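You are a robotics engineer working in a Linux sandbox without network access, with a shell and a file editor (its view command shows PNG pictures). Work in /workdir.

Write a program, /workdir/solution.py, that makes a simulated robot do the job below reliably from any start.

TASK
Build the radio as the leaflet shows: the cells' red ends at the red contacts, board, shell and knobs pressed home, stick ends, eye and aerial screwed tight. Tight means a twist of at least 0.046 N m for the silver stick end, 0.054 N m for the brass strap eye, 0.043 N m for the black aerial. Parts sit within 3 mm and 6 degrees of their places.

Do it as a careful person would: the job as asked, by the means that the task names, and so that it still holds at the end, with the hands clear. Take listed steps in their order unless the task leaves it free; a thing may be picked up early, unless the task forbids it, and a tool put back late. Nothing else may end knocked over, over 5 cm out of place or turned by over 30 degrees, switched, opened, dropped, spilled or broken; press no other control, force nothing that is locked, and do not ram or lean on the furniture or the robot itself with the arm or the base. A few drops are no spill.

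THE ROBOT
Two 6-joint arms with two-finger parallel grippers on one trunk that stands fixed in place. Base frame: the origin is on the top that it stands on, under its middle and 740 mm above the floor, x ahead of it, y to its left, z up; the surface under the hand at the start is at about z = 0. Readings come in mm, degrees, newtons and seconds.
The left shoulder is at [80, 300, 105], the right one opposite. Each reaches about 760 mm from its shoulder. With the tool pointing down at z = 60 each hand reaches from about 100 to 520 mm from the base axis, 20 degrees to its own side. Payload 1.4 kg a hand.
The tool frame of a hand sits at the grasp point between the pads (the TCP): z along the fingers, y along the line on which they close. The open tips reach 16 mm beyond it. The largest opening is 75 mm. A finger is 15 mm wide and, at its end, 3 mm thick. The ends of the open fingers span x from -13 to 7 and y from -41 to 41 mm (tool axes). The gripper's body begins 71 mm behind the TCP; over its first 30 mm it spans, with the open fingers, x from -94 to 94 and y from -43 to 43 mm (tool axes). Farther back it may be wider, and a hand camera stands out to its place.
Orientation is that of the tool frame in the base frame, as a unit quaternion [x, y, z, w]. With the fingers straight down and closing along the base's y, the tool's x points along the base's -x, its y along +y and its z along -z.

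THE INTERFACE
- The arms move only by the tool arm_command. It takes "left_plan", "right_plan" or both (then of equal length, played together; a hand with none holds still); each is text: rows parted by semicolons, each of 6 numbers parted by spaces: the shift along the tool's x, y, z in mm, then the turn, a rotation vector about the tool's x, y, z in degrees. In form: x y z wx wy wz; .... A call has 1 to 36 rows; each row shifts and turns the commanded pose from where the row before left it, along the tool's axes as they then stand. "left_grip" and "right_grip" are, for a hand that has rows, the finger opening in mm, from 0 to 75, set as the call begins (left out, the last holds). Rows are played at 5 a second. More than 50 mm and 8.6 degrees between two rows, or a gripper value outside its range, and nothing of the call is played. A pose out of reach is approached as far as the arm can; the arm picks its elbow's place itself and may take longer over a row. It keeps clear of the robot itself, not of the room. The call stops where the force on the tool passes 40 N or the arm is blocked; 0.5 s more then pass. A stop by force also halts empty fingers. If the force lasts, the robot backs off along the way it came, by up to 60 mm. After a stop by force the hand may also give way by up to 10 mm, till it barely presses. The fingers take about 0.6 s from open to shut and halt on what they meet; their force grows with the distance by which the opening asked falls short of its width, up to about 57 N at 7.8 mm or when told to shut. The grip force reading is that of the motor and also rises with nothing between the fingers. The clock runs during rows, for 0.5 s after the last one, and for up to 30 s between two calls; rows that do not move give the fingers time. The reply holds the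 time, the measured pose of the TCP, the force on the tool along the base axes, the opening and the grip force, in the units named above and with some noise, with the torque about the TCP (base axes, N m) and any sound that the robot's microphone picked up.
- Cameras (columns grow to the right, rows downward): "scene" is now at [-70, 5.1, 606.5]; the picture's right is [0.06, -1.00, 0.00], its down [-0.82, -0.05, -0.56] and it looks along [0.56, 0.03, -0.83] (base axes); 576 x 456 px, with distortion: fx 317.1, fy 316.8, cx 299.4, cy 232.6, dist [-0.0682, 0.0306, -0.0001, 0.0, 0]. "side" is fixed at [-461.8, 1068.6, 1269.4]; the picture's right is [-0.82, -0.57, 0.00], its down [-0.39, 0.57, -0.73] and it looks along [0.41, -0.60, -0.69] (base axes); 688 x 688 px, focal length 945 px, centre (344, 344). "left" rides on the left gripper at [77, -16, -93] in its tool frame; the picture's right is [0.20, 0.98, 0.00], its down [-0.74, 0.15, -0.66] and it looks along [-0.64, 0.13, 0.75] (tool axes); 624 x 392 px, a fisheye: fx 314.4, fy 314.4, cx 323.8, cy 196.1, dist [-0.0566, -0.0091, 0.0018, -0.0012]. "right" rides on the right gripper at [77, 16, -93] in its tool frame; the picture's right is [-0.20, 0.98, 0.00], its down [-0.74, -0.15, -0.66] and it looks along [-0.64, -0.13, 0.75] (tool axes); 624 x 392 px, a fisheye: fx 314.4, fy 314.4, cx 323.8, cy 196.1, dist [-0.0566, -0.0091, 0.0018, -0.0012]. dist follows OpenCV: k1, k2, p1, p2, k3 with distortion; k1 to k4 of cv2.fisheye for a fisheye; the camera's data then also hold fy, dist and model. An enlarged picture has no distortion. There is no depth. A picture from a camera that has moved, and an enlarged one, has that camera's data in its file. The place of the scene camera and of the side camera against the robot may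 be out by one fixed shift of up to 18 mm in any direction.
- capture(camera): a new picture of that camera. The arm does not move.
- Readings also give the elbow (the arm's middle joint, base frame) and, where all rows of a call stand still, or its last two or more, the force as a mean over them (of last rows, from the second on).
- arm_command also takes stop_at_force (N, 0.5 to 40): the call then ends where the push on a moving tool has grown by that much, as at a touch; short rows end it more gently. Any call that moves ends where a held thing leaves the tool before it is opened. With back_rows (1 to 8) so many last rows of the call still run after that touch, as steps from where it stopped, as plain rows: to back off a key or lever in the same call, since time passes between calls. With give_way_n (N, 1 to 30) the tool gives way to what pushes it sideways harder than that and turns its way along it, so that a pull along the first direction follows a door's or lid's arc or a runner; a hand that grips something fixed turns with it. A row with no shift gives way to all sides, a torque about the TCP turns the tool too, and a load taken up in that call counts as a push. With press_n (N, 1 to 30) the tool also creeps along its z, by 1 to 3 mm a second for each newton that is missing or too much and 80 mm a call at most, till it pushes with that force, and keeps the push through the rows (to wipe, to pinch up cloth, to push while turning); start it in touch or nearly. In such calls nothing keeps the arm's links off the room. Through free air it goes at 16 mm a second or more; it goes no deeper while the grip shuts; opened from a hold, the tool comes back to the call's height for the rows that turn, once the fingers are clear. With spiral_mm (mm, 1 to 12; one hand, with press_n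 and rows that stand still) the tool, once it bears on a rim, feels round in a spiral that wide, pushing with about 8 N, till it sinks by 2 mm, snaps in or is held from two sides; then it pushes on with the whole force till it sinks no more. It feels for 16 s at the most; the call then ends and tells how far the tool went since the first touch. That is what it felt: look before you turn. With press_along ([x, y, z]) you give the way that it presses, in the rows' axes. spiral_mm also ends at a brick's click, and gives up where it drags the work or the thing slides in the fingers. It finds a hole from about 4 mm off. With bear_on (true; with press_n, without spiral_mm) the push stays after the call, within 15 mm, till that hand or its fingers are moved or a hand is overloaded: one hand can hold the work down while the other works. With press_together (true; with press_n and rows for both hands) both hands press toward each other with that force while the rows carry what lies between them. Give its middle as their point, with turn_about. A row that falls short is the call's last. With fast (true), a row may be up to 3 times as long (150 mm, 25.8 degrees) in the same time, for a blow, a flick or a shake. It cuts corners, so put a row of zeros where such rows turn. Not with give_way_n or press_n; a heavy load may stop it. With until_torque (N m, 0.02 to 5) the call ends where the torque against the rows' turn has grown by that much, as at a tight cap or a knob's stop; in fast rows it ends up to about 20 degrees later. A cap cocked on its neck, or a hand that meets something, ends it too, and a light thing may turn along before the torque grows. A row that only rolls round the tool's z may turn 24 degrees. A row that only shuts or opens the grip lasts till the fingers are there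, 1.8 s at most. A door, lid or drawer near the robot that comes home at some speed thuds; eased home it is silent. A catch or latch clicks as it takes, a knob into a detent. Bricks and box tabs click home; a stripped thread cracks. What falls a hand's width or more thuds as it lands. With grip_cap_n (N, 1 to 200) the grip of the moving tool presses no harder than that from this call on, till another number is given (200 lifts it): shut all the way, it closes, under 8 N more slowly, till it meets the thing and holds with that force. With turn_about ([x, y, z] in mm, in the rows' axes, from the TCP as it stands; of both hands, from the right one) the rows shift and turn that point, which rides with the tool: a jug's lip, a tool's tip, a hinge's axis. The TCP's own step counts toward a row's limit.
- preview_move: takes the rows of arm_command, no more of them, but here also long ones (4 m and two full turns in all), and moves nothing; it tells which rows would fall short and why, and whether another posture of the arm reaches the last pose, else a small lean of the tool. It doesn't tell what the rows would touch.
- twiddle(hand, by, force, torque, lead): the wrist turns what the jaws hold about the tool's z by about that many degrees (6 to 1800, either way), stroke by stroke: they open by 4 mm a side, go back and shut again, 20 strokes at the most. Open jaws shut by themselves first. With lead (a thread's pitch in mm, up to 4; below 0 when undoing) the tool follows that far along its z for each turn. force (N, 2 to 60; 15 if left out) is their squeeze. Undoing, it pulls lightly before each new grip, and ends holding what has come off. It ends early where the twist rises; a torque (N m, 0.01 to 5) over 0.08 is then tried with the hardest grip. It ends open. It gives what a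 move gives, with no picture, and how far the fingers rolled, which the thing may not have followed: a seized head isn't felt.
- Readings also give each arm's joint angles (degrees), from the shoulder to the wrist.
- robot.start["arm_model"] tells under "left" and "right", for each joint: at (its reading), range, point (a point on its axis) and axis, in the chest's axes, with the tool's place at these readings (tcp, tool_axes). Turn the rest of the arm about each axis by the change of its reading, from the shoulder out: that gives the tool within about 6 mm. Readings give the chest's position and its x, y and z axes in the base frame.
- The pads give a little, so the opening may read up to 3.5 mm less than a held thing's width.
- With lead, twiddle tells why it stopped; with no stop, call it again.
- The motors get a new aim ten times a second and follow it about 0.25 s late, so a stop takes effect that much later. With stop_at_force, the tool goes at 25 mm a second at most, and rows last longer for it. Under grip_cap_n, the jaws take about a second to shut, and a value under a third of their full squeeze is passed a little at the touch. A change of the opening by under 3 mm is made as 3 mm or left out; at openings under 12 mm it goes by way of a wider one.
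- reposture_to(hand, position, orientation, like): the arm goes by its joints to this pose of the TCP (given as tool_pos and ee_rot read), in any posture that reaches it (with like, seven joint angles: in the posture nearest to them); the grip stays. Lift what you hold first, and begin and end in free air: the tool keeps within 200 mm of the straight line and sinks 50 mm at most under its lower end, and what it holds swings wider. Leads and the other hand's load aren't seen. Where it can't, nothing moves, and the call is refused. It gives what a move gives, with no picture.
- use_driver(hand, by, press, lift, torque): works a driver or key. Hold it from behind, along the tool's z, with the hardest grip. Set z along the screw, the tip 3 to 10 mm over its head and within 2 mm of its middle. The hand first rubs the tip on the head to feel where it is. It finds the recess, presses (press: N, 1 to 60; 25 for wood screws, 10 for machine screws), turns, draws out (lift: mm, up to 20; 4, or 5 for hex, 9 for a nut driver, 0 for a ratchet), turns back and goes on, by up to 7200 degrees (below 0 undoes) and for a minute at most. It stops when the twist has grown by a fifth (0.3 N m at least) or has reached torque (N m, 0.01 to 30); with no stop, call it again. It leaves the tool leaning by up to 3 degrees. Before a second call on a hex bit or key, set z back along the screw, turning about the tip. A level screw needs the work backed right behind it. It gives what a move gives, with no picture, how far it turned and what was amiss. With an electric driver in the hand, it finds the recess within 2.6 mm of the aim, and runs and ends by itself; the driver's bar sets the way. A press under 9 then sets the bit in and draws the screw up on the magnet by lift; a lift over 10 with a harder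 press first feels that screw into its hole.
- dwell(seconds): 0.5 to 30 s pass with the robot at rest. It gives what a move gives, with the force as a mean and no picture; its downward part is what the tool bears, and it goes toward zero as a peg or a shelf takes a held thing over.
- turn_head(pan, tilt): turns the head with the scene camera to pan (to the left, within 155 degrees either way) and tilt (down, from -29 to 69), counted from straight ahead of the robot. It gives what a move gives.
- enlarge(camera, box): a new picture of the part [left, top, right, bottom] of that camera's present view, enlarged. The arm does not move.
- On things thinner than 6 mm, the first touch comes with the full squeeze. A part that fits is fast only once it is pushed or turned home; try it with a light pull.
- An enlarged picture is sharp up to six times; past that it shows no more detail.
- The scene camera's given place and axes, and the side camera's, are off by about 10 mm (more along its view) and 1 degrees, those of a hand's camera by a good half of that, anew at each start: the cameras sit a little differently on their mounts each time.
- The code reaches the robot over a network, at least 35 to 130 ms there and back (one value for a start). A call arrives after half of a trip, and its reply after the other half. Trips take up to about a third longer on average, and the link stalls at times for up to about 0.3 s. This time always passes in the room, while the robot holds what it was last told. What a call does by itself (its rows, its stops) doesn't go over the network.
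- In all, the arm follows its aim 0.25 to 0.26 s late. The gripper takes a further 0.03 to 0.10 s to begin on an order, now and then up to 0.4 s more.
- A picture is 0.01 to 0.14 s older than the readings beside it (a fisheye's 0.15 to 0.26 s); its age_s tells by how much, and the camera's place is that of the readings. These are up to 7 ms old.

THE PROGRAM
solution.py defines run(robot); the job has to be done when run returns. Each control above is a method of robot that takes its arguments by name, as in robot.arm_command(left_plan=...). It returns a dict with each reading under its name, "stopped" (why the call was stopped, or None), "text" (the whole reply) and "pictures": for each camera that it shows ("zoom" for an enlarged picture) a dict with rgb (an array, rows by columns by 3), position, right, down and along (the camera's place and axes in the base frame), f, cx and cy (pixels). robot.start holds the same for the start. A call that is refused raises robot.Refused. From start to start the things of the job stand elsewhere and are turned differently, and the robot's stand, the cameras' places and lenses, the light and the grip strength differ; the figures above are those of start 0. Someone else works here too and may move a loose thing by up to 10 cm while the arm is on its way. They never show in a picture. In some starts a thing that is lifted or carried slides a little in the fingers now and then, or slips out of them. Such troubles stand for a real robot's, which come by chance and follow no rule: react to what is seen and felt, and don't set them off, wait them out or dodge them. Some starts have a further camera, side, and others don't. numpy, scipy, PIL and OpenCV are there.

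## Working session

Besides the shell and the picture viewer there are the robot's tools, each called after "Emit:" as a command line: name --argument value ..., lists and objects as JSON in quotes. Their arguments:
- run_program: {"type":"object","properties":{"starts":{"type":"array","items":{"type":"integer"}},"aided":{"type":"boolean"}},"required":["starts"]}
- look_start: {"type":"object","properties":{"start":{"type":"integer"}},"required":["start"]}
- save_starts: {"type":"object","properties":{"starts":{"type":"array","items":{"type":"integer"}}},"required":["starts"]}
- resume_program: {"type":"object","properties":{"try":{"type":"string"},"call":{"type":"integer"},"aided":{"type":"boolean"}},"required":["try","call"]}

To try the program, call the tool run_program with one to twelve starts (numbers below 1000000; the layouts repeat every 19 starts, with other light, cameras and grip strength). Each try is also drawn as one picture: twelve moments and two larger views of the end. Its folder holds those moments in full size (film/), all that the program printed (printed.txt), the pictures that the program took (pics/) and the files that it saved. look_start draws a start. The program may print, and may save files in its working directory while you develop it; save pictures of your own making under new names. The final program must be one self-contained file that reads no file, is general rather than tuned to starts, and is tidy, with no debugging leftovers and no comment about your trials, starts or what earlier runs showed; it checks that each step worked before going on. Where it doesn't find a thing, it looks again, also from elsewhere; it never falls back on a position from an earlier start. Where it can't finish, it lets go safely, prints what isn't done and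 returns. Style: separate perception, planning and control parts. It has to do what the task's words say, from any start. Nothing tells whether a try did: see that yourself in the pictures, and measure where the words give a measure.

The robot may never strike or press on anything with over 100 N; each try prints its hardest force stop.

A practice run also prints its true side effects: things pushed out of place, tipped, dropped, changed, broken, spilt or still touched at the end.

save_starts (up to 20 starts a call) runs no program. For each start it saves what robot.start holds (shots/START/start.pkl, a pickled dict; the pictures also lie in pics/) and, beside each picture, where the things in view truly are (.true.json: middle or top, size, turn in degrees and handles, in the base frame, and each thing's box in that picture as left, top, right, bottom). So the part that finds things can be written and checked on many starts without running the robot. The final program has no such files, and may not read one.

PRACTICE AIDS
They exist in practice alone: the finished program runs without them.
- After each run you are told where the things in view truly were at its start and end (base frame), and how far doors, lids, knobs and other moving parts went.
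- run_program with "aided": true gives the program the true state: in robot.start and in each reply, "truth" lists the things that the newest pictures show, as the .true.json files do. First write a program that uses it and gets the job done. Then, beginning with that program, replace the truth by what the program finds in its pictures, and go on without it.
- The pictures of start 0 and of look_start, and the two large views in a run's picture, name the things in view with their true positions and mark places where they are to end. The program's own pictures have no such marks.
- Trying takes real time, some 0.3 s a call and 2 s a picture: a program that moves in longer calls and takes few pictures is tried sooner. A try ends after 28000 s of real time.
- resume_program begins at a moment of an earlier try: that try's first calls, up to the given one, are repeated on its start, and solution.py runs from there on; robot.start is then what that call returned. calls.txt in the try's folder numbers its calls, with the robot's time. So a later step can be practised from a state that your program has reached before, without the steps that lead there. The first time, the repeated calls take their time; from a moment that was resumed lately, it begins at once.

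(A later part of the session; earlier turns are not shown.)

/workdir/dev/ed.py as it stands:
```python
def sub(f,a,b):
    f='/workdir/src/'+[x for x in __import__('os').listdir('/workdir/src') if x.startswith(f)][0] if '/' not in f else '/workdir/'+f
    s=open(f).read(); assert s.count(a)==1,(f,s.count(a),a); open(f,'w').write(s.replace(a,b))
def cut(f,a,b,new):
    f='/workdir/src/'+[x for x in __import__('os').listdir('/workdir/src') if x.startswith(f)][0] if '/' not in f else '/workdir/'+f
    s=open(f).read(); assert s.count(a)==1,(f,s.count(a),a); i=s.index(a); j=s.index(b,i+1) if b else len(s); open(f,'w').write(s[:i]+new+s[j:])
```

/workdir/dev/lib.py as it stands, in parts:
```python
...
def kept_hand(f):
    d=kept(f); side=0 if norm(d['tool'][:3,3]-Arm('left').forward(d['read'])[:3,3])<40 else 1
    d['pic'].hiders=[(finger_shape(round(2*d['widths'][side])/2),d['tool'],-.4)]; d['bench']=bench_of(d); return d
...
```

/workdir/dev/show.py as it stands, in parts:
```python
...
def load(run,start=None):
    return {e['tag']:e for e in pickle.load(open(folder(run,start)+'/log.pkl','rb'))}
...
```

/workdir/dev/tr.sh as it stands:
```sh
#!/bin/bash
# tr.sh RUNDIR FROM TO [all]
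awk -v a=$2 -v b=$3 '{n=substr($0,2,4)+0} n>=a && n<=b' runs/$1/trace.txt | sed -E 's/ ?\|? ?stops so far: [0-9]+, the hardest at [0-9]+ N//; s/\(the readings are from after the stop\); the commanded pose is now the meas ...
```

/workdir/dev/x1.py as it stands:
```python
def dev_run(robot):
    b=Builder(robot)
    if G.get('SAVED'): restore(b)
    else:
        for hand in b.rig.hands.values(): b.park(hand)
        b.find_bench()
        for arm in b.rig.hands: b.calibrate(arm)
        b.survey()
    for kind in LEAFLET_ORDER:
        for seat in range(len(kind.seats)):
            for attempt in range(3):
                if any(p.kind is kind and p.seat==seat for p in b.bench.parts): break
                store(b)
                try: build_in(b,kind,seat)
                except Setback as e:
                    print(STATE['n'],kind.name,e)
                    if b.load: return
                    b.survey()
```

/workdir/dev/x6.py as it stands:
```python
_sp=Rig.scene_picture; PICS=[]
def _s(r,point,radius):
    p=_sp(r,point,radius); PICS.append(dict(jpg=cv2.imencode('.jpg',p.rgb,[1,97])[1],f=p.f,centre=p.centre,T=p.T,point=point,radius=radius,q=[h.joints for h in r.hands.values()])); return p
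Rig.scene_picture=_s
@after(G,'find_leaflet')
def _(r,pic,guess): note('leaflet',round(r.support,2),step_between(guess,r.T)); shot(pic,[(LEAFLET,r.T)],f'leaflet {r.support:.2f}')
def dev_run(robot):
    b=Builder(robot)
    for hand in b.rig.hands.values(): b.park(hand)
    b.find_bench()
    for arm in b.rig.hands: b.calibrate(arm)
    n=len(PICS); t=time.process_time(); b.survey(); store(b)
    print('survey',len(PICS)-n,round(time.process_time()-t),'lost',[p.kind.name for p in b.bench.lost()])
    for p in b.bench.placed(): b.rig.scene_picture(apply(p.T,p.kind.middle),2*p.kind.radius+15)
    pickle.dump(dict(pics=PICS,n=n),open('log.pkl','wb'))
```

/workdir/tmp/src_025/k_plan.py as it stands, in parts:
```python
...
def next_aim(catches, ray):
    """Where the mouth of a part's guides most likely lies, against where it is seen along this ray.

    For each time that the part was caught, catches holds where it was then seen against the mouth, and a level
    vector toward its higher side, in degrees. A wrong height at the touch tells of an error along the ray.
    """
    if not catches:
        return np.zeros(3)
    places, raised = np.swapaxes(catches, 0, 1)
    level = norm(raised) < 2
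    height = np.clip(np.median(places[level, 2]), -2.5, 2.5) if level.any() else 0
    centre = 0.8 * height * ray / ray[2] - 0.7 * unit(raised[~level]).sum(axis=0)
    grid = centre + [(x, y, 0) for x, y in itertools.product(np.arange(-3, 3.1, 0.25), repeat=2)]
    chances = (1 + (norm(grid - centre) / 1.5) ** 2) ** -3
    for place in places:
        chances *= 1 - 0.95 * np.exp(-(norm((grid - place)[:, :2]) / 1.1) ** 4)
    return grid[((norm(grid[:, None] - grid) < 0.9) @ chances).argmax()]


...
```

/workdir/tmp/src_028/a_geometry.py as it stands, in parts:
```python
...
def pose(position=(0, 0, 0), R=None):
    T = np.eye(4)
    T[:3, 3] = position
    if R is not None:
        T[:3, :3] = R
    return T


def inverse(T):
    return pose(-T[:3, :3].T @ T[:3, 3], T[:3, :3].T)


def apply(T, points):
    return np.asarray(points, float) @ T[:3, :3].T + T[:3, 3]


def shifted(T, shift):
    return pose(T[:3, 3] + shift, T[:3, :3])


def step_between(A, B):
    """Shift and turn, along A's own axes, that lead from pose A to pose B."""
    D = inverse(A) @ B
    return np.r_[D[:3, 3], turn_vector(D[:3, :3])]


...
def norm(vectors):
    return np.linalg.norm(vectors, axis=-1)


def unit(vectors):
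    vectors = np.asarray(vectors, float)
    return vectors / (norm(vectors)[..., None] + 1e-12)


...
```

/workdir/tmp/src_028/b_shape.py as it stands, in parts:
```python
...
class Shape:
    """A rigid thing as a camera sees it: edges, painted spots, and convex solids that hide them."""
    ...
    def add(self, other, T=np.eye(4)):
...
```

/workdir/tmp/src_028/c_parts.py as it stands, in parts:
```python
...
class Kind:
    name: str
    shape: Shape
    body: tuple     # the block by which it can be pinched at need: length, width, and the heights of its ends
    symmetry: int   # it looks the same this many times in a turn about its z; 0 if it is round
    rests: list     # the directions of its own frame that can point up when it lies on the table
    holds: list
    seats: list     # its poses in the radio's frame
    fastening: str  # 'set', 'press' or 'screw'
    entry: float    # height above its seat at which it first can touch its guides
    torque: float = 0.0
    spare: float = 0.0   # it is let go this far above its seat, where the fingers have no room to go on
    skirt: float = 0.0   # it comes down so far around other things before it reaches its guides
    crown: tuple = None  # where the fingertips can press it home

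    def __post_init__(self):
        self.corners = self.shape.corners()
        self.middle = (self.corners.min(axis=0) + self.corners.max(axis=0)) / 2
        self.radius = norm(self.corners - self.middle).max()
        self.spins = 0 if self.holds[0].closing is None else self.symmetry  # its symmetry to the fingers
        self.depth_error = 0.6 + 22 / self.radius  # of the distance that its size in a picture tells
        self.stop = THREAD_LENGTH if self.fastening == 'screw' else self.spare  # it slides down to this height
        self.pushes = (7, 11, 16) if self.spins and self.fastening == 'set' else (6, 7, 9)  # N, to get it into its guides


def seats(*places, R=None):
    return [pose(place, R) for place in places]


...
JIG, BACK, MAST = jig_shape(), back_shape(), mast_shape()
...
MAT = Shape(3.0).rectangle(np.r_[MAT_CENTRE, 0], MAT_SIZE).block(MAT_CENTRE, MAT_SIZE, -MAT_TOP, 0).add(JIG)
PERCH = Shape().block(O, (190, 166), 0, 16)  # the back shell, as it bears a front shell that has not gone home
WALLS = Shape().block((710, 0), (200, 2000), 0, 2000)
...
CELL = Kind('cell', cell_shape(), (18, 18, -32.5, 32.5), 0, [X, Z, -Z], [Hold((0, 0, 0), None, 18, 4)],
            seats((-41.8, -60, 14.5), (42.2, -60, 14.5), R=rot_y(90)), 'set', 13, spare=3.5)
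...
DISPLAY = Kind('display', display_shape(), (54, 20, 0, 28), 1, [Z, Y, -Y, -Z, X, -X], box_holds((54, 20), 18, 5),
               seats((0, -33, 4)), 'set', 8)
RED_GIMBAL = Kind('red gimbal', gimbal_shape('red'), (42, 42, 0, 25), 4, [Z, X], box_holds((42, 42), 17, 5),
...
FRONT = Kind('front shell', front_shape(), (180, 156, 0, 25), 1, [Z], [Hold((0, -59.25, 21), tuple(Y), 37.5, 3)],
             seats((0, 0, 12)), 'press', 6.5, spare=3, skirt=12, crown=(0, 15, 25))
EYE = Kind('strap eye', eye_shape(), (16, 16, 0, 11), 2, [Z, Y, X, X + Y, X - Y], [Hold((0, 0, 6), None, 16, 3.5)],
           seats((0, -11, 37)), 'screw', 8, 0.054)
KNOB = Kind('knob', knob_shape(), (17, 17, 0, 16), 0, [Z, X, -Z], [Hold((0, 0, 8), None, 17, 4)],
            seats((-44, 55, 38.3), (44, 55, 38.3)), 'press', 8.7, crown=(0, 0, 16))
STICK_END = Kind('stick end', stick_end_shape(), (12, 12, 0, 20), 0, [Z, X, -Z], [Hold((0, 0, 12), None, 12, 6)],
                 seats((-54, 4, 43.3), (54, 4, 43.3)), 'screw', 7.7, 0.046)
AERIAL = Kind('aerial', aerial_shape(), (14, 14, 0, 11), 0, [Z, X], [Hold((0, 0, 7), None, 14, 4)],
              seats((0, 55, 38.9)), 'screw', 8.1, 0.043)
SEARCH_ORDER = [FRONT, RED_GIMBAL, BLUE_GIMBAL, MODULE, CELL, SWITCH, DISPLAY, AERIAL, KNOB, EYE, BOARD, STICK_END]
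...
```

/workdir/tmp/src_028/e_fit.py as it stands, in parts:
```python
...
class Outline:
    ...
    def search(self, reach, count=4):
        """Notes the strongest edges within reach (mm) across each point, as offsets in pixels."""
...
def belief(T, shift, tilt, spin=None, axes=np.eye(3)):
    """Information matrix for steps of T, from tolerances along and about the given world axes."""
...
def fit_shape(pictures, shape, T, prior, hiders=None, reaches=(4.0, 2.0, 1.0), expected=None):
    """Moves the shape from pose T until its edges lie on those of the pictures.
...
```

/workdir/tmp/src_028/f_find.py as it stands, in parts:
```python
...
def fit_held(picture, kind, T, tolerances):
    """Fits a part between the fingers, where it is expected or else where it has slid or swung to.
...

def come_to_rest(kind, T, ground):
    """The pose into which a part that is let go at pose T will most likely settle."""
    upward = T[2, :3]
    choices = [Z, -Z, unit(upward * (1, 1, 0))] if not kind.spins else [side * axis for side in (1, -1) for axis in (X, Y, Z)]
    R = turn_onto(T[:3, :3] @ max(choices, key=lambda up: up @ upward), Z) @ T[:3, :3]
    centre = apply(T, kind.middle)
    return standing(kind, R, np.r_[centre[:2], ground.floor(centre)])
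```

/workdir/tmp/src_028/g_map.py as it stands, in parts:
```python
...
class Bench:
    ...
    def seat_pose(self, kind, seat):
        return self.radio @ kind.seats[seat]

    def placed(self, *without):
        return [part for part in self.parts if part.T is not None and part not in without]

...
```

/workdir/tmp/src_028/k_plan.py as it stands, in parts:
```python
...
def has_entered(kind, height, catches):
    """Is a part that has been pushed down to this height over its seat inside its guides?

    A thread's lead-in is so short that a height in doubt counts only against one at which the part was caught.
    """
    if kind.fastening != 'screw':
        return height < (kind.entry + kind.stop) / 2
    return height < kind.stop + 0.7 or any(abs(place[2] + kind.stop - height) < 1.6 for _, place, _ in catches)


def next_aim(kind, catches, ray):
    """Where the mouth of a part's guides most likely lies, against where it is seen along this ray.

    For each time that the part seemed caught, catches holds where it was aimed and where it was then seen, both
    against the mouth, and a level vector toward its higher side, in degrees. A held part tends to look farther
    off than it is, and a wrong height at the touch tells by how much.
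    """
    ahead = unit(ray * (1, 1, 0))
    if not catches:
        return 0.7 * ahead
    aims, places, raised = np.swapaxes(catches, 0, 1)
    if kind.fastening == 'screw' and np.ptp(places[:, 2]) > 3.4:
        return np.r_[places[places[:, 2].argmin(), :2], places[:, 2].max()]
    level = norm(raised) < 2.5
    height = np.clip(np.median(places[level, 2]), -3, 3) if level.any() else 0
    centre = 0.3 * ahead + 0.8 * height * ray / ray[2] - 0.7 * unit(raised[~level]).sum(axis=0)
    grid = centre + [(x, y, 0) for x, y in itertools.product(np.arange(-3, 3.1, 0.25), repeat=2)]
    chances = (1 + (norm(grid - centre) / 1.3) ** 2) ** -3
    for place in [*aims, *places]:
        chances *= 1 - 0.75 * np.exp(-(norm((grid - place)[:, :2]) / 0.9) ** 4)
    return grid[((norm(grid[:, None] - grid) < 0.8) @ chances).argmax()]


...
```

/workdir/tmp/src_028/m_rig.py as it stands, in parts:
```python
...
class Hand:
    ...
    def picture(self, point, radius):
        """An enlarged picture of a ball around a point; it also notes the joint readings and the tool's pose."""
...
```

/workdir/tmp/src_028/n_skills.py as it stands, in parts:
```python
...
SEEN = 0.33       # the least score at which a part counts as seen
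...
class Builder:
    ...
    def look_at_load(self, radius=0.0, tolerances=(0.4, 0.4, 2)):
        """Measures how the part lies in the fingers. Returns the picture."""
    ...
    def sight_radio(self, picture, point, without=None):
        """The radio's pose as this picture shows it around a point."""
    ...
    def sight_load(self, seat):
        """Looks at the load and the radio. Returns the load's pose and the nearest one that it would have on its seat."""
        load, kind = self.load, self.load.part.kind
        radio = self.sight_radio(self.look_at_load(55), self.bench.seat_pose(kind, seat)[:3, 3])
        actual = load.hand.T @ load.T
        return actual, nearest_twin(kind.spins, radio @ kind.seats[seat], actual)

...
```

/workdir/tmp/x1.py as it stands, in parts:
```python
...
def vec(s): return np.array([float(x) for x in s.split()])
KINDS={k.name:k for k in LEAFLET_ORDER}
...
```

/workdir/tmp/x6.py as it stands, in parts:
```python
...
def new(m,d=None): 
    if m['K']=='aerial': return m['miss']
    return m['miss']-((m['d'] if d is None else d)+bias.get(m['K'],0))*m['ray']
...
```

```bash
cd /workdir; export PYTHONPATH=$PYTHONPATH:/workdir/dev OMP_NUM_THREADS=1 OPENBLAS_NUM_THREADS=1; cat > tmp/x7.py <<'EOF'
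exec(open('tmp/x6.py').read().split('for k in dict')[0])
for r,t in o:
    K=t[0][0]['K']
    if K=='aerial' or K in('stick end','strap eye') and any(3.2<new(c[1])[2]<6.5 for c in t): print(r,K,' | '.join(f"{c[1]['n']} {new(c[0])[:2]}->{new(c[1])} t{c[1]['tilt']:.1f} d{c[0]['d']:.1f}" for c in t))
EOF
python tmp/x7.py | cut -c1-330 | head -50
```

```text
028_start133 aerial 1017 [ 1.1 -0.4]->[ 0.3 -0.4  2.9] t0.4 d1.3
028_start136 aerial 1011 [ 1.  -0.4]->[-0.4  0.6  3.2] t1.3 d1.9
028_start138 stick end 914 [1.9 0.5]->[2.2 1.7 6.1] t0.8 d-2.2 | 923 [ 1.2 -0.4]->[ 0.1 -0.2  1.7] t0.9 d-1.7
028_start138 aerial 1106 [1.3 0.3]->[0.4 0.2 2.6] t0.7 d-0.8
028_start139 aerial 1280 [0.6 0.9]->[0.3 0.1 2.1] t0.1 d0.6
028_start140 aerial 1076 [1.7 0.2]->[1.2 0.2 3.7] t0.3 d1.4 | 1086 [ 1.6 -0.2]->[ 1.5 -0.3  3.6] t0.4 d1.2 | 1102 [2.9 1.4]->[2.8 1.4 8.9] t0.4 d1.1 | 1131 [ 2.9 -0.5]->[ 2.7 -0.7  8.9] t1.3 d1.7 | 1153 [ 1.8 -2.3]->[-0.2  0.1  3.4] t3.4 d2.6
028_start141 strap eye 610 [ 1.  -0.1]->[-0.1 -0.1  2.8] t0.5 d-0.1 | 623 [ 2.3 -0.5]->[ 2.3 -0.5  9.1] t2.6 d-0.6 | 638 [-0.1  0.2]->[-0.4 -0.1  3.2] t0.6 d-0.3
028_start141 aerial 1011 [ 1.4 -0.7]->[ 1.1 -0.5  2.6] t0.5 d1.0
028_start142 aerial 919 [ 0.7 -0.1]->[1.7 0.1 1. ] t0.7 d1.6
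028_start143 aerial 1867 [1.7 0.6]->[1.1 1.8 6.3] t0.4 d0.1 | 1877 [2.3 0.6]->[3.7 0.6 1.4] t0.8 d0.1
028_start145 aerial 965 [ 0.8 -0.2]->[0.  0.6 9.1] t0.2 d0.2 | 976 [-0.7 -0.3]->[-0.8  0.2  4. ] t0.4 d0.1
028_start147 aerial 1019 [0.4 0.2]->[1.9 0.5 1.7] t0.9 d2.0
028_start150 aerial 975 [1.  0.4]->[ 0.5 -0.6  2.6] t0.5 d0.9
028_start158 aerial 872 [-0.2  0.3]->[-0.5  0.4  2.9] t0.3 d1.0
027_start115 aerial 888 [0.6 0.5]->[0.6 0.4 2.3] t0.6 d1.1
027_start116 aerial 871 [ 1.5 -0.7]->[-1.1 -0.3  6.1] t7.0 d2.3 | 882 [ 2.4 -0.3]->[ 2.3 -0.1  0.5] t0.6 d-0.2
027_start117 aerial 1388 [ 0.8 -0.7]->[ 0.  -0.7  2.7] t0.5 d1.5
027_start118 stick end 1397 [1.3 0.5]->[3.6 1.  6.2] t0.3 d-1.3 | 1434 [2.6 0.2]->[ 0.6 -0.3  1.9] t0.5 d-2.0
027_start118 aerial 1536 [-1.4 -2.2]->[-1.6 -2.2  8. ] t0.8 d-1.9 | 1571 [-0.4 -1.2]->[-0.1 -0.8  2.6] t1.0 d-2.1
027_start121 stick end 1407 [ 1.4 -0.2]->[ 0.9 -0.2  6.5] t1.3 d-2.7 | 1436 [ 0.3 -0. ]->[0.1 0.2 2.8] t1.5 d-2.9
027_start121 aerial 1605 [ 0.5 -0.6]->[0.3 0.5 4.3] t0.2 d0.1 | 1628 [ 1.9 -0.8]->[ 2.4 -1.3  9.9] t0.2 d0.3 | 1644 [0.9 0.5]->[1.  0.3 4.2] t0.5 d0.4
027_start125 aerial 1142 [0.7 0.2]->[0.1 0.1 3.5] t0.4 d1.2 | 1159 [2.5 0.1]->[2.1 0.2 8.7] t0.5 d1.0 | 1170 [ 0.3 -0.2]->[ 0.3 -0.9  3.5] t0.3 d1.1
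027_start126 aerial 1366 [ 2.  -0.3]->[-0.3  0.2  2.7] t0.6 d3.3
027_start127 aerial 1272 [ 1.4 -0.4]->[2.6 0.1 3. ] t0.7 d-3.3
027_start129 aerial 1025 [ 0.8 -1.2]->[-0.6 -1.1  8.4] t1.3 d0.4 | 1040 [ 0.4 -0.2]->[-0.2  1.3  2.6] t1.3 d0.4
027_start130 aerial 962 [ 0.5 -0.7]->[ 0.8 -0.6  9.6] t1.9 d2.8 | 976 [-1.7  0.1]->[-1.6  0.1  4. ] t0.5 d2.9
027_start132 aerial 1031 [ 1.8 -0.3]->[1.3 0.1 9.5] t1.0 d3.7 | 1039 [-0.2  0. ]->[-2.3  0.3  4.3] t0.8 d3.7
```

```bash
cd /workdir; export PYTHONPATH=$PYTHONPATH:/workdir/dev OMP_NUM_THREADS=1 OPENBLAS_NUM_THREADS=1; cat > tmp/e1.py <<'EOF'
from ed import *
sub('c_',"""    crown: tuple = None  # where the fingertips can press it home
""","""    crown: tuple = None  # where the fingertips can press it home
    slimness: float = 0.0  # by its size, it seems so much farther off in the hand than it is; None if that tells nothing
""")
sub('c_',"seats((0, -33, 4)), 'set', 8)","seats((0, -33, 4)), 'set', 8, slimness=0.9)")
sub('c_',"spare=3, skirt=12, crown=(0, 15, 25))","spare=3, skirt=12, crown=(0, 15, 25), slimness=None)")
sub('c_',"'screw', 8, 0.054)","'screw', 8, 0.054, slimness=1.1)")
sub('c_',"'press', 8.7, crown=(0, 0, 16))","'press', 8.7, crown=(0, 0, 16), slimness=2.3)")
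sub('c_',"'screw', 7.7, 0.046)","'screw', 7.7, 0.046, slimness=1.0)")
sub('c_',"'screw', 8.1, 0.043)","'screw', 8.1, 0.043, slimness=None)")
sub('f_',"def come_to_rest(",'''def sized_up(picture, kind, T):
    """Slides a held part along the line of sight, most of the way to where its size in the picture puts it."""
    if kind.slimness is None:
        return T
    middle = apply(T, kind.middle)
    ray = unit(middle - picture.eye)
    fit = fit_shape([picture], kind.shape, T, belief(T, 12, 0.5), [picture.hiders], (2, 1.5, 1, 0.8))
    farther = (apply(fit.T, kind.middle) - middle) @ ray - kind.slimness
    return shifted(T, 0.6 * farther * ray) if fit.support > 0.6 else T


def come_to_rest(''')
sub('k_',"return height < kind.stop + 0.7 or","return height < kind.stop + 2.1 or")
sub('k_',"""against the mouth, and a level vector toward its higher side, in degrees. A held part tends to look farther
    off than it is, and a wrong height at the touch tells by how much.
    \"\"\"
    ahead = unit(ray * (1, 1, 0))
    if not catches:
        return 0.7 * ahead
""","""against the mouth, and a level vector toward its higher side, in degrees. A wrong height at the touch tells
    how far its distance from the camera is misjudged.
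    \"\"\"
    if not catches:
        return np.zeros(3)
""")
sub('k_',"centre = 0.3 * ahead + 0.8 * height","centre = 0.8 * height")
sub('n_',"""        radio = self.sight_radio(self.look_at_load(55), self.bench.seat_pose(kind, seat)[:3, 3])
        actual = load.hand.T @ load.T
""","""        picture = self.look_at_load(55)
        load.T = inverse(picture.tool) @ sized_up(picture, kind, picture.tool @ load.T)
        radio, actual = self.sight_radio(picture, self.bench.seat_pose(kind, seat)[:3, 3]), load.hand.T @ load.T
""")
EOF
python tmp/e1.py
cat > tmp/x8.py <<'EOF'
exec(open('tmp/x1.py').read().split('out=[]')[0])
out=[]
for f in sorted(glob.glob(sys.argv[1]+'*/trace.txt'))[::2]:
    run=os.path.dirname(f); L=open(f).read().split('\n'); hist=[]
    for i,l in enumerate(L):
        m=re.search(r'\] *insert (\d)',l)
        if m: hist=[]; seat=int(m[1]); entered=False
        m=re.match(r'\[ *(\d+).*held (.*?) ([01]\.\d+) moved',l)
        if m:
            mm=re.search(r'radio seen off by \[(.*?)\]',L[i+1])
            if mm: hist.append((int(m[1]),vec(mm[1])))
        if re.search(r'\] *fasten (\d)',l) and hist:
            LT=None; ds=[]
            for n,off in (hist if len(hist)<6 else hist[:2]+hist[-4:]):
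                d=kept_hand(f'{run}/keep/{n:04d}_held.pkl'); K=KINDS[d['kind']]; pic=d['pic']
                if K.slimness is None: break
                if LT is None: LT=inverse(pic.tool)@d['T0']
                s=fit_held(pic,K,pic.tool@LT,(.4,.4,2))
                T=s.T if s.score>SEEN else pic.tool@LT
                T2=sized_up(pic,K,T); LT=inverse(pic.tool)@T2; ray=unit(apply(T,K.middle)-pic.eye); ds.append((T2-T)[:3,3]@ray)
            else:
                pt=K.middle*(K is CELL)+3*Z*(K is not CELL); a=unit(ray*(1,1,0)); B=np.array([a,np.cross(Z,a),Z])
                out.append((os.path.basename(run),n,K.name,B@(apply(T2,pt)-apply(d['radio']@K.seats[seat],pt)-off),ds))
pickle.dump(out,open('tmp/x8_'+sys.argv[2]+'.pkl','wb'))
EOF
time (python tmp/x8.py runs/028 a & python tmp/x8.py runs/027 b & wait) 2>&1 | tail -5
python - <<'EOF'
import pickle,numpy as np
np.set_printoptions(precision=2,suppress=True,linewidth=200)
o=pickle.load(open('tmp/x8_a.pkl','rb'))+pickle.load(open('tmp/x8_b.pkl','rb'))
for k in dict.fromkeys(r[2] for r in o):
    a=np.array([r[3] for r in o if r[2]==k]); j=np.concatenate([r[4][3:-1] for r in o if r[2]==k])
    print(f'{k:13s}',len(a),a.mean(0),a.std(0),'z',a[:,2].min().round(1),a[:,2].max().round(1),'jitter',j.std().round(2),'skipped',np.mean([x==0 for r in o if r[2]==k for x in r[4]]).round(2))
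for r in o:
    if abs(r[4][0])>2: print(r[:4],np.array(r[4]))
EOF
```

```text
main board    12 [-0.21 -0.01  1.52] [0.19 0.2  0.54] z 0.9 2.7 jitter 0.11 skipped 0.0
cell          23 [-0.23 -0.05  3.17] [0.53 0.61 0.82] z 1.9 5.0 jitter 0.04 skipped 0.0
radio module  11 [ 0.28 -0.11  0.61] [0.7  0.4  0.52] z -0.2 1.4 jitter 0.11 skipped 0.0
display       11 [-0.06  0.13  0.77] [0.44 0.26 0.49] z -0.1 1.4 jitter 0.13 skipped 0.0
red gimbal    11 [ 0.03 -0.07  0.93] [0.35 0.28 0.3 ] z 0.5 1.6 jitter 0.06 skipped 0.0
blue gimbal   11 [ 0.17 -0.05  0.81] [0.4  0.37 0.51] z 0.0 1.9 jitter 0.04 skipped 0.0
switch        22 [-0.09 -0.13  0.67] [0.77 0.39 0.69] z -0.1 2.7 jitter 0.13 skipped 0.0
strap eye     11 [0.21 0.05 2.45] [0.21 0.14 0.35] z 1.8 3.0 jitter 0.09 skipped 0.0
knob          22 [0.01 0.01 1.14] [0.49 0.27 0.38] z 0.4 1.9 jitter 0.08 skipped 0.0
stick end     22 [-0.03  0.01  2.4 ] [0.4  0.44 0.26] z 1.8 2.9 jitter 0.1 skipped 0.0
('028_start142', 754, 'stick end', array([-0.3 ,  0.59,  2.34])) [-2.7  -0.4  -0.28  0.05 -0.01  0.39]
('027_start125', 543, 'switch', array([-0.7 , -0.51,  0.46])) [-2.14 -1.1  -0.38 -0.2  -0.06  0.11]
real	1m18.387s
user	2m19.040s
sys	0m0.324s
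```

```bash
cd /workdir; export PYTHONPATH=$PYTHONPATH:/workdir/dev OMP_NUM_THREADS=1 OPENBLAS_NUM_THREADS=1; cat > tmp/x9.py <<'EOF'
exec(open('tmp/x1.py').read().split('out=[]')[0])
for run,lo,hi in (('028_start143',334,353),('027_start121',1071,1100),('028_start141',428,445)):
    LT=None
    for f in sorted(glob.glob(f'runs/{run}/keep/*_held.pkl')):
        n=int(os.path.basename(f)[:4])
        if lo<=n<=hi:
            d=kept_hand(f); K=KINDS[d['kind']]; pic=d['pic']
            if LT is None: LT=inverse(pic.tool)@d['T0']
            s=fit_held(pic,K,pic.tool@LT,(.4,.4,2)); T=s.T if s.score>SEEN else pic.tool@LT
            T2=sized_up(pic,K,T); LT=inverse(pic.tool)@T2; ray=unit(apply(T,K.middle)-pic.eye)
            print(run,n,K.name,round(s.score,2),'step',round((T2-T)[:3,3]@ray,2),'vs old',(apply(T2,K.middle)-apply(d['T1'],K.middle)))
EOF
python tmp/x9.py | head -40; W=150 dev/tr.sh 028_start140 1060 1160 | grep "radio seen\|MISS\|enter\|SETB\|fasten" | head -90
```

```text
028_start143 334 switch 0.74 step -4.86 vs old [-0.64  3.77  2.99]
028_start143 336 switch 0.74 step -1.73 vs old [-0.83  5.17  4.17]
028_start143 338 switch 0.75 step -0.59 vs old [-0.9   5.63  4.58]
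028_start143 341 switch 0.75 step -0.19 vs old [-1.    5.77  4.73]
028_start143 345 switch 0.75 step -0.01 vs old [-1.    5.79  4.72]
028_start143 349 switch 0.79 step -0.07 vs old [-1.01  5.84  4.77]
028_start143 353 switch 0.75 step 0.3 vs old [-1.05  5.61  4.54]
027_start121 1071 switch 0.64 step 6.08 vs old [ 1.23 -3.69 -4.65]
027_start121 1073 switch 0.74 step 0.05 vs old [ 1.2  -4.19 -5.18]
027_start121 1075 switch 0.72 step -0.26 vs old [ 1.09 -3.81 -5.15]
027_start121 1084 switch 0.7 step 0.57 vs old [ 1.18 -4.23 -5.95]
027_start121 1086 switch 0.7 step 0.35 vs old [ 1.29 -4.18 -6.59]
027_start121 1088 switch 0.7 step -0.27 vs old [ 1.22 -3.98 -6.46]
027_start121 1090 switch 0.7 step -0.14 vs old [ 1.16 -3.85 -6.48]
027_start121 1098 switch 0.74 step 0.42 vs old [ 1.31 -3.86 -7.06]
027_start121 1100 switch 0.7 step -0.3 vs old [ 1.22 -3.99 -6.6 ]
028_start141 428 switch 0.59 step -2.57 vs old [-0.28 -2.04  1.52]
028_start141 430 switch 0.7 step -0.87 vs old [-0.4  -2.88  1.92]
028_start141 432 switch 0.66 step -0.38 vs old [-0.45 -3.2   2.17]
028_start141 434 switch 0.67 step -0.26 vs old [-0.51 -3.44  2.32]
028_start141 437 switch 0.64 step -0.02 vs old [-0.54 -3.45  2.32]
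028_start141 440 switch 0.66 step -0.04 vs old [-0.54 -3.49  2.36]
028_start141 442 switch 0.68 step 0.14 vs old [-0.51 -3.37  2.3 ]
[1066 1895.5] radio seen off by [0.83 0.79 1.32] [ 0.29 -0.33 -0.23] 
[1066 1895.5] MISS aerial [-3.59 1.6 30.2 ] [ 0.63 -0.98 0.01]
[1068 1897.8] radio seen off by [0.26 0.38 0.25] [ 0.21 -0.27 -0.31] 
[1068 1897.8] MISS aerial [ 2.15 -1.4 16.28] [-0.07 -0.61 0. ]
[1070 1899.7] radio seen off by [0.59 1.31 0.51] [ 0.18 -0.3 -0.18] 
[1070 1899.7] MISS aerial [ 1.11 -1.09 10.7 ] [ 0.25 -0.11 0. ]
[1072 1900.9] radio seen off by [0.8 1.14 0.96] [ 0.32 -0.3 -0.17] 
[1072 1900.9] MISS aerial [0.52 0.51 9.21] [0.26 0.27 0. ]
[1074 1902.3] radio seen off by [0.62 1.5 0.75] [ 0.26 -0.26 -0.15] 
[1074 1902.3] MISS aerial [ 1.59 -0.07 10.96] [ 0.18 -0.11 0. ]
[1074 1902.3] enter
[1076 1905.1] radio seen off by [-0.07 0.8 0.42] [ 0.34 -0.19 -0.28] 
[1076 1905.1] MISS aerial [ 1.19 -0.02 3.48] [-0.07 0.46 -0. ]
[1078 1906.5] radio seen off by [0.21 0.95 5.39] [ 1.7 -0.29 -0.23] 
[1078 1906.5] MISS aerial [ 1.37 -0.3 7.37] [ 0.08 1.67 -0.01]
[1080 1908.0] radio seen off by [0. 0. 0.] [0. 0. 0.] NOFIT
[1080 1908.0] MISS aerial [ 2.29 2.86 16.15] [-0.06 -1.13 0. ]
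[1082 1909.8] radio seen off by [0.67 1.5 3.8 ] [ 1.62 -0.23 -0.11] 
[1082 1909.8] MISS aerial [ 2.01 -0.67 8.53] [ 0.11 0.81 -0. ]
[1082 1909.8] enter
[1086 1914.8] radio seen off by [0.18 1.35 4.96] [ 1.81 -0.24 -0.21] 
[1086 1914.8] MISS aerial [ 1.71 -0.48 3.4 ] [0.45 1.31 0.01]
[1088 1916.5] radio seen off by [0. 0. 0.] [0. 0. 0.] NOFIT
[1088 1916.5] MISS aerial [ 0.37 1.13 15.69] [ 0.33 -0.31 0. ]
[1090 1918.2] radio seen off by [0. 0. 0.] [0. 0. 0.] NOFIT
[1090 1918.2] MISS aerial [ 1.5 0.43 13.28] [ 0.44 -0.44 0. ]
[1092 1919.8] radio seen off by [0. 0. 0.] [0. 0. 0.] NOFIT
[1092 1919.8] MISS aerial [ 1.25 -0.15 10.26] [-0.33 -0. -0. ]
[1094 1921.2] radio seen off by [0. 0. 0.] [0. 0. 0.] NOFIT
[1094 1921.2] MISS aerial [3.07 0.11 7.54] [-0.55 -0.45 -0. ]
[1098 1924.5] radio seen off by [0. 0. 0.] [0. 0. 0.] NOFIT
[1098 1924.5] MISS aerial [2.5 0.89 8.26] [-0.72 -0.34 0. ]
[1098 1924.5] enter
[1102 1928.8] radio seen off by [0. 0. 0.] [0. 0. 0.] NOFIT
[1102 1928.8] MISS aerial [3.09 1.06 8.41] [-0.26 -0.26 -0. ]
[1106 1932.0] radio seen off by [0. 0. 0.] [0. 0. 0.] NOFIT
[1106 1932.0] MISS aerial [ 3.13 0.91 10.91] [-0.42 -0.54 0. ]
[1109 1934.3] radio seen off by [1.66 0.6 3.47] [ 1.65 -0.16 -0.72] 
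[1109 1934.3] MISS aerial [ 0.8 -2.34 8.39] [-0.44 0.68 -0.01]
[1113 1937.6] radio seen off by [0. 0. 0.] [0. 0. 0.] NOFIT
[1113 1937.6] MISS aerial [ 5.39 -1.26 15.69] [-1.22 -1.77 -0. ]
[1115 1939.2] radio seen off by [0. 0. 0.] [0. 0. 0.] NOFIT
[1115 1939.2] MISS aerial [ 3.91 -0.34 13.28] [-0.17 -0.48 0. ]
[1119 1942.4] radio seen off by [1.15 0.71 2.5 ] [ 1.32 0.04 -0.78] 
[1119 1942.4] MISS aerial [ 1.19 -0.7 8.78] [-0.05 0.92 -0. ]
[1123 1945.8] radio seen off by [0. 0. 0.] [0. 0. 0.] NOFIT
[1123 1945.8] MISS aerial [ 2.87 -0.34 14.76] [-0.21 -1.46 -0. ]
[1127 1949.1] radio seen off by [0. 0. 0.] [0. 0. 0.] NOFIT
[1127 1949.1] MISS aerial [ 2.97 -1. 10.54] [-0.29 -1.76 -0. ]
[1127 1949.1] enter
[1131 1954.1] radio seen off by [0. 0. 0.] [0. 0. 0.] NOFIT
[1131 1954.1] MISS aerial [ 2.61 -0.61 8.54] [ 0.18 -1.34 0. ]
[1136 1958.4] radio seen off by [0. 0. 0.] [0. 0. 0.] NOFIT
[1136 1958.4] MISS aerial [ 2.41 -1.52 13.94] [-0.47 -1.91 0. ]
[1138 1961.0] radio seen off by [ 2.1 -0.41 5.17] [ 1.35 0.02 -0.36] 
[1138 1961.0] MISS aerial [-2.83 -0.97 25.36] [0.25 0.84 0.01]
[1140 1963.3] radio seen off by [ 1.94 -0.51 5.43] [ 1.45 -0.23 -0.52] 
[1140 1963.3] MISS aerial [ 2.32 -0.2 13.48] [0.3 0.19 0.01]
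[1143 1965.7] radio seen off by [ 1.83 -0.4 4.95] [ 1.57 -0.17 -0.54] 
[1143 1965.7] MISS aerial [ 2.72 -1.57 11.75] [0.34 0.1 0.01]
[1147 1969.0] radio seen off by [ 1.81 -0.04 4.83] [ 1.49 -0.12 -0.51] 
[1147 1969.0] MISS aerial [ 3.93 -1.31 11.55] [ 0.25 -0.15 0.01]
[1149 1970.3] radio seen off by [ 1.71 -0.1 3.72] [ 0.34 -0.78 -0.12] 
[1149 1970.3] MISS aerial [ 3.22 -0.45 12.27] [ 1.14 -1.2 0.02]
[1149 1970.3] enter
[1153 1976.5] radio seen off by [ 2.14 -0.42 4.55] [ 1.55 -0.18 -0.6 ] 
[1153 1976.5] MISS aerial [0.23 0.03 3.09] [ 1.48 -1.79 0.05]
[1153 1976.5] fasten 0
```

```bash
cd /workdir; export PYTHONPATH=$PYTHONPATH:/workdir/dev OMP_NUM_THREADS=1 OPENBLAS_NUM_THREADS=1; grep -c NOFIT runs/02[78]*/trace.txt | grep -v ":0" | tr '\n' ' '; cat > tmp/x10.py <<'EOF'
exec(open('tmp/x1.py').read().split('out=[]')[0])
def fits(d,seat=None):
    bench,pic,K=d['bench'],d['pic'],KINDS[d['kind']]
    hiders=list(pic.hiders)+[(K.shape,d['T1'],-0.3)]
    shape=Shape(1.5).add(BACK)
    for part in bench.placed():
        if part.seat is not None: shape.add(part.kind.shape,inverse(bench.radio)@part.T)
    point=min((bench.seat_pose(K,s)[:3,3] for s in range(len(K.seats))),key=lambda p:norm(p-d['T1'][:3,3]))
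    anchor=pose(apply(inverse(bench.radio),point)); T=bench.radio@anchor; S=Shape(1.2).add(shape,inverse(anchor))
    return [(f.support,f.length,(f.T-T)[:3,3],step_between(T,f.T)[3:]) for f in [fit_shape([pic],S,T,belief(T,sh,t,sp),[hiders],r) for sh,t,sp,r in (((1.5,1.5,.7),.25,.8,(3,1.5,.8)),(4,1.5,2,(7,4,2,1,.8)))]]
if __name__=='__main__':
  for run,lo,hi in (('028_start140',1070,1153),):
    for f in sorted(glob.glob(f'runs/{run}/keep/*_held.pkl')):
        n=int(os.path.basename(f)[:4])
        if lo<=n<=hi: print(n,*[f'| {s:.2f} {l:.0f} {a} {b}' for s,l,a,b in fits(kept_hand(f))])
EOF
python tmp/x10.py | head -50
```

```text
runs/027_start115/trace.txt:2 runs/027_start116/trace.txt:2 runs/027_start117/trace.txt:2 runs/027_start118/trace.txt:24 runs/027_start121/trace.txt:5 runs/027_start125/trace.txt:5 runs/027_start126/trace.txt:2 runs/027_start127/trace.txt:8 runs/027_start129/trace.txt:4 runs/027_start130/trace.txt:2 runs/027_start132/trace.txt:3 runs/028_start133/trace.txt:2 runs/028_start136/trace.txt:2 runs/028_start138/trace.txt:1 runs/028_start139/trace.txt:2 runs/028_start140/trace.txt:20 runs/028_start141/trace.txt:4 runs/028_start142/trace.txt:2 runs/028_start143/trace.txt:2 runs/028_start145/trace.txt:3 runs/028_start147/trace.txt:2 runs/028_start150/trace.txt:2 runs/028_start158/trace.txt:2 1070 | 0.77 1282 [0.59 1.31 0.51] [ 0.18 -0.3  -0.18] | 0.77 1282 [0.59 1.32 0.52] [ 0.21 -0.33 -0.19]
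1072 | 0.77 1296 [0.81 1.15 0.95] [ 0.33 -0.31 -0.17] | 0.77 1286 [0.81 1.15 0.95] [ 0.4  -0.32 -0.17]
1074 | 0.76 1282 [0.62 1.5  0.75] [ 0.26 -0.26 -0.15] | 0.77 1282 [0.61 1.5  0.77] [ 0.31 -0.28 -0.16]
1076 | 0.76 1286 [-0.06  0.79  0.42] [ 0.35 -0.19 -0.28] | 0.77 1267 [-0.05  0.81  0.42] [ 0.43 -0.21 -0.29]
1078 | 0.75 1253 [0.21 0.95 5.38] [ 1.78 -0.31 -0.23] | 0.77 1262 [0.25 0.9  5.44] [ 2.09 -0.25 -0.17]
1080 | 0.29 1310 [1.56 0.43 1.93] [-0.1  -1.13 -0.61] | 0.79 1267 [2.09 1.86 5.45] [ 2.38 -0.28  0.12]
1082 | 0.77 1258 [0.64 1.5  3.84] [ 1.69 -0.26 -0.14] | 0.78 1253 [0.69 1.47 3.83] [ 2.1  -0.22 -0.08]
1086 | 0.76 1258 [0.18 1.34 4.96] [ 1.85 -0.23 -0.19] | 0.77 1272 [0.23 1.3  4.98] [ 2.25 -0.19 -0.13]
1088 | 0.28 1354 [ 1.58 -0.3   0.35] [-0.2   0.32  0.48] | 0.76 1363 [2.24 0.02 6.03] [ 2.18 -0.25 -0.64]
1090 | 0.25 1310 [0.91 0.36 0.7 ] [-0.33 -0.45  0.57] | 0.77 1330 [3.05 0.14 5.05] [ 2.22 -0.25 -0.6 ]
1092 | 0.35 1320 [0.83 0.55 2.99] [0.24 0.14 0.2 ] | 0.77 1315 [ 2.42 -0.24  4.81] [ 2.2  -0.25 -0.68]
1094 | 0.33 1272 [1.01 0.62 2.4 ] [0.23 0.41 0.35] | 0.78 1277 [ 2.58 -0.06  4.46] [ 2.13 -0.28 -0.72]
1098 | 0.23 1296 [0.65 0.04 0.2 ] [-0.09 -0.08  0.91] | 0.79 1291 [2.34 0.4  5.41] [ 2.12 -0.19 -0.67]
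1102 | 0.27 1258 [0.19 0.39 0.98] [-0.16 -0.35  1.08] | 0.77 1272 [2.1  0.36 5.69] [ 1.91 -0.02 -0.66]
1106 | 0.28 1282 [0.15 0.07 0.92] [-0.01  0.06  1.34] | 0.77 1291 [ 2.01 -0.22  6.17] [ 2.18 -0.19 -0.67]
1109 | 0.74 1325 [1.66 0.6  3.46] [ 1.65 -0.16 -0.72] | 0.76 1306 [1.7  0.56 3.48] [ 1.97 -0.1  -0.64]
1113 | 0.27 1258 [ 1.83 -0.08  0.46] [0.2  0.27 0.72] | 0.77 1262 [ 2.83 -0.    5.26] [ 2.29 -0.18 -0.59]
1115 | 0.28 1282 [0.8  0.66 2.04] [ 0.27 -0.43  0.68] | 0.78 1286 [2.33 0.29 5.21] [ 2.17 -0.11 -0.55]
1119 | 0.76 1325 [1.15 0.71 2.49] [ 1.31  0.03 -0.78] | 0.77 1320 [1.22 0.61 2.49] [ 1.8   0.16 -0.65]
1123 | 0.22 1296 [0.29 0.04 1.86] [-0.08  0.1   0.43] | 0.78 1320 [ 2.56 -0.38  6.06] [ 2.47 -0.29 -0.51]
1127 | 0.37 1330 [ 1.48 -0.    2.07] [ 0.21 -0.05 -0.27] | 0.78 1334 [2.   0.24 5.22] [ 2.2  -0.23 -0.62]
1131 | 0.37 1339 [ 0.87 -0.67  2.21] [ 0.06 -0.06 -0.38] | 0.78 1325 [ 1.55 -0.51  5.3 ] [ 2.19 -0.18 -0.68]
1136 | 0.34 1349 [0.15 0.23 3.64] [0.08 0.3  0.35] | 0.74 1363 [ 1.86 -0.54  5.9 ] [ 2.24 -0.29 -0.72]
1138 | 0.50 1526 [ 1.82 -0.38  4.23] [ 1.64  0.61 -0.65] | 0.68 1517 [ 1.96 -0.5   5.81] [ 1.98 -0.28 -0.53]
1140 | 0.64 1450 [ 1.97 -0.5   5.37] [ 1.5  -0.19 -0.48] | 0.68 1445 [ 1.92 -0.5   5.58] [ 2.1  -0.21 -0.57]
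1143 | 0.65 1459 [ 1.83 -0.39  4.92] [ 1.51 -0.18 -0.56] | 0.67 1430 [ 1.77 -0.41  5.16] [ 2.16 -0.18 -0.62]
1147 | 0.65 1426 [ 1.81 -0.02  4.77] [ 1.48 -0.06 -0.47] | 0.67 1426 [ 1.73 -0.04  5.03] [ 2.03 -0.12 -0.56]
1149 | 0.48 1454 [ 1.86 -0.04  4.47] [ 1.05 -0.69 -0.19] | 0.68 1445 [1.99 0.05 5.58] [ 2.05 -0.21 -0.55]
1153 | 0.66 1397 [ 2.16 -0.43  4.56] [ 1.61 -0.18 -0.62] | 0.67 1397 [ 2.12 -0.41  4.68] [ 2.04 -0.19 -0.69]
```

```bash
cd /workdir; for r in 139:560:623 150:480:538; do IFS=: read s a b <<< $r; echo == $s; W=130 dev/tr.sh 028_start$s $a $b | grep "radio seen\|MISS\|enter\|SETB\|fasten\|aim\|carry" | sed 's/radio seen off by/R/; s/front shell//' | paste - - | cut -c1-170 | tail -24; done
```

```text
== 139
[ 562 839.3] R [ 2.38 1.02 -0.17] [-0.06 -0.05 -1.23] 	[ 562 839.3] MISS  [-1.72 -1.86 8.86] [ 2.09 -0.31 -1.22]
[ 569 845.9] R [ 0.55 -0.06 0.2 ] [-0.01 -0.05 -0.3 ] 	[ 569 845.9] MISS  [ 2.53 -0.77 7.34] [ 0.83 0.5 -0.1 ]
[ 574 850.3] R [-0.16 1.25 1.32] [ 0.02 0.22 -1.15] 	[ 574 850.3] MISS  [ 2.66 -3.38 6.36] [ 0.65 -0.08 -0.04]
[ 578 853.9] R [-0.65 0.32 0.26] [-0.07 -0.12 -1.25] 	[ 578 853.9] MISS  [ 2.56 -0.23 9.64] [ 1.27 -0.39 -0.29]
[ 581 856.5] R [ 2.7 -0.02 0.69] [ 0.08 0.11 -0.63] 	[ 581 856.5] MISS  [-1.8 -1.42 6.97] [ 1.54 -0.08 -0.98]
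[ 594 869.2] R [ 1.06 -1.2 -0.53] [ 0.05 -0.04 -0.36] 	[ 594 869.2] MISS  [2.53 0.36 7.3 ] [ 0.79 0.44 -0.47]
[ 605 879.7] R [-0.27 0.12 0.75] [-0.17 0.04 0.13] 	[ 605 879.7] MISS  [ 3.26 -2.67 6.6 ] [ 1.98 -1.45 -1.77]
[ 608 882.3] R [ 3.19 -0.74 -0.96] [ 0.06 -0. 0.35] 	[ 608 882.3] MISS  [-1.15 -3.79 9.98] [ 1.34 -1.95 -0.22]
[ 618 891.8] R [ 1.16 -0.03 0.99] [-0.12 -0.04 0.5 ] 	[ 618 891.8] MISS  [ 3.22 -3.25 5.16] [ 1.06 -0.71 -0.13]
[ 623 897.2] SETBACK aim the  does not come to rest over its seat	[ 623 897.2] SETBACK insert the  does not come to rest over its seat
== 150
[ 482 798.6] R [-0.67 -0.1 -0.25] [-0.11 -0.06 -0.96] 	[ 482 798.6] MISS  [ 2.81 -3.14 9.66] [ 0.16 -0.6 0.52]
[ 488 804.5] R [1.94 0.26 0.15] [-0.03 0.25 -0.43] 	[ 488 804.5] MISS  [-1.17 -2.36 10.19] [ 0.26 -0.26 -0.47]
[ 498 814.3] R [ 0.07 -0.9 0.55] [-0.04 0.19 -0.65] 	[ 498 814.3] MISS  [2.02 0.52 7.98] [-0.54 0.67 0.03]
[ 507 823.2] R [-0.69 -0.38 1.33] [-0.17 0.17 -1.25] 	[ 507 823.2] MISS  [ 2.64 -2.07 8.24] [-0.07 -0.29 0.4 ]
[ 513 829.0] R [ 1.97 -0.72 -0.69] [-0.06 0.18 -1.31] 	[ 513 829.0] MISS  [-1.16 -0.97 10.87] [ 0.59 -0.04 0.05]
[ 524 839.8] R [-0.13 0.68 -0.67] [ 0.05 -0.02 -0.69] 	[ 524 839.8] MISS  [ 2.89 -2.34 8.24] [-0.2 0.54 0.41]
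[ 529 844.6] R [-0.33 -0.13 1.7 ] [-0.13 0.04 -0.11] 	[ 529 844.6] MISS  [2.22 1.64 5.84] [ 0.6 0.59 -0.32]
[ 532 847.3] R [-1.37 -1.2 0.05] [-0.04 -0.11 0.63] 	[ 532 847.3] MISS  [ 2.92 -0.32 12.57] [ 0.05 -0.09 -1.09]
[ 534 849.0] R [-0.35 -2.35 -0.35] [ 0.09 0.05 -0.39] 	[ 534 849.0] MISS  [-1.55 1.23 9.68] [0.35 0.54 0.01]
[ 538 853.7] SETBACK aim the  does not come to rest over its seat	[ 538 853.7] SETBACK insert the  does not come to rest over its seat
```

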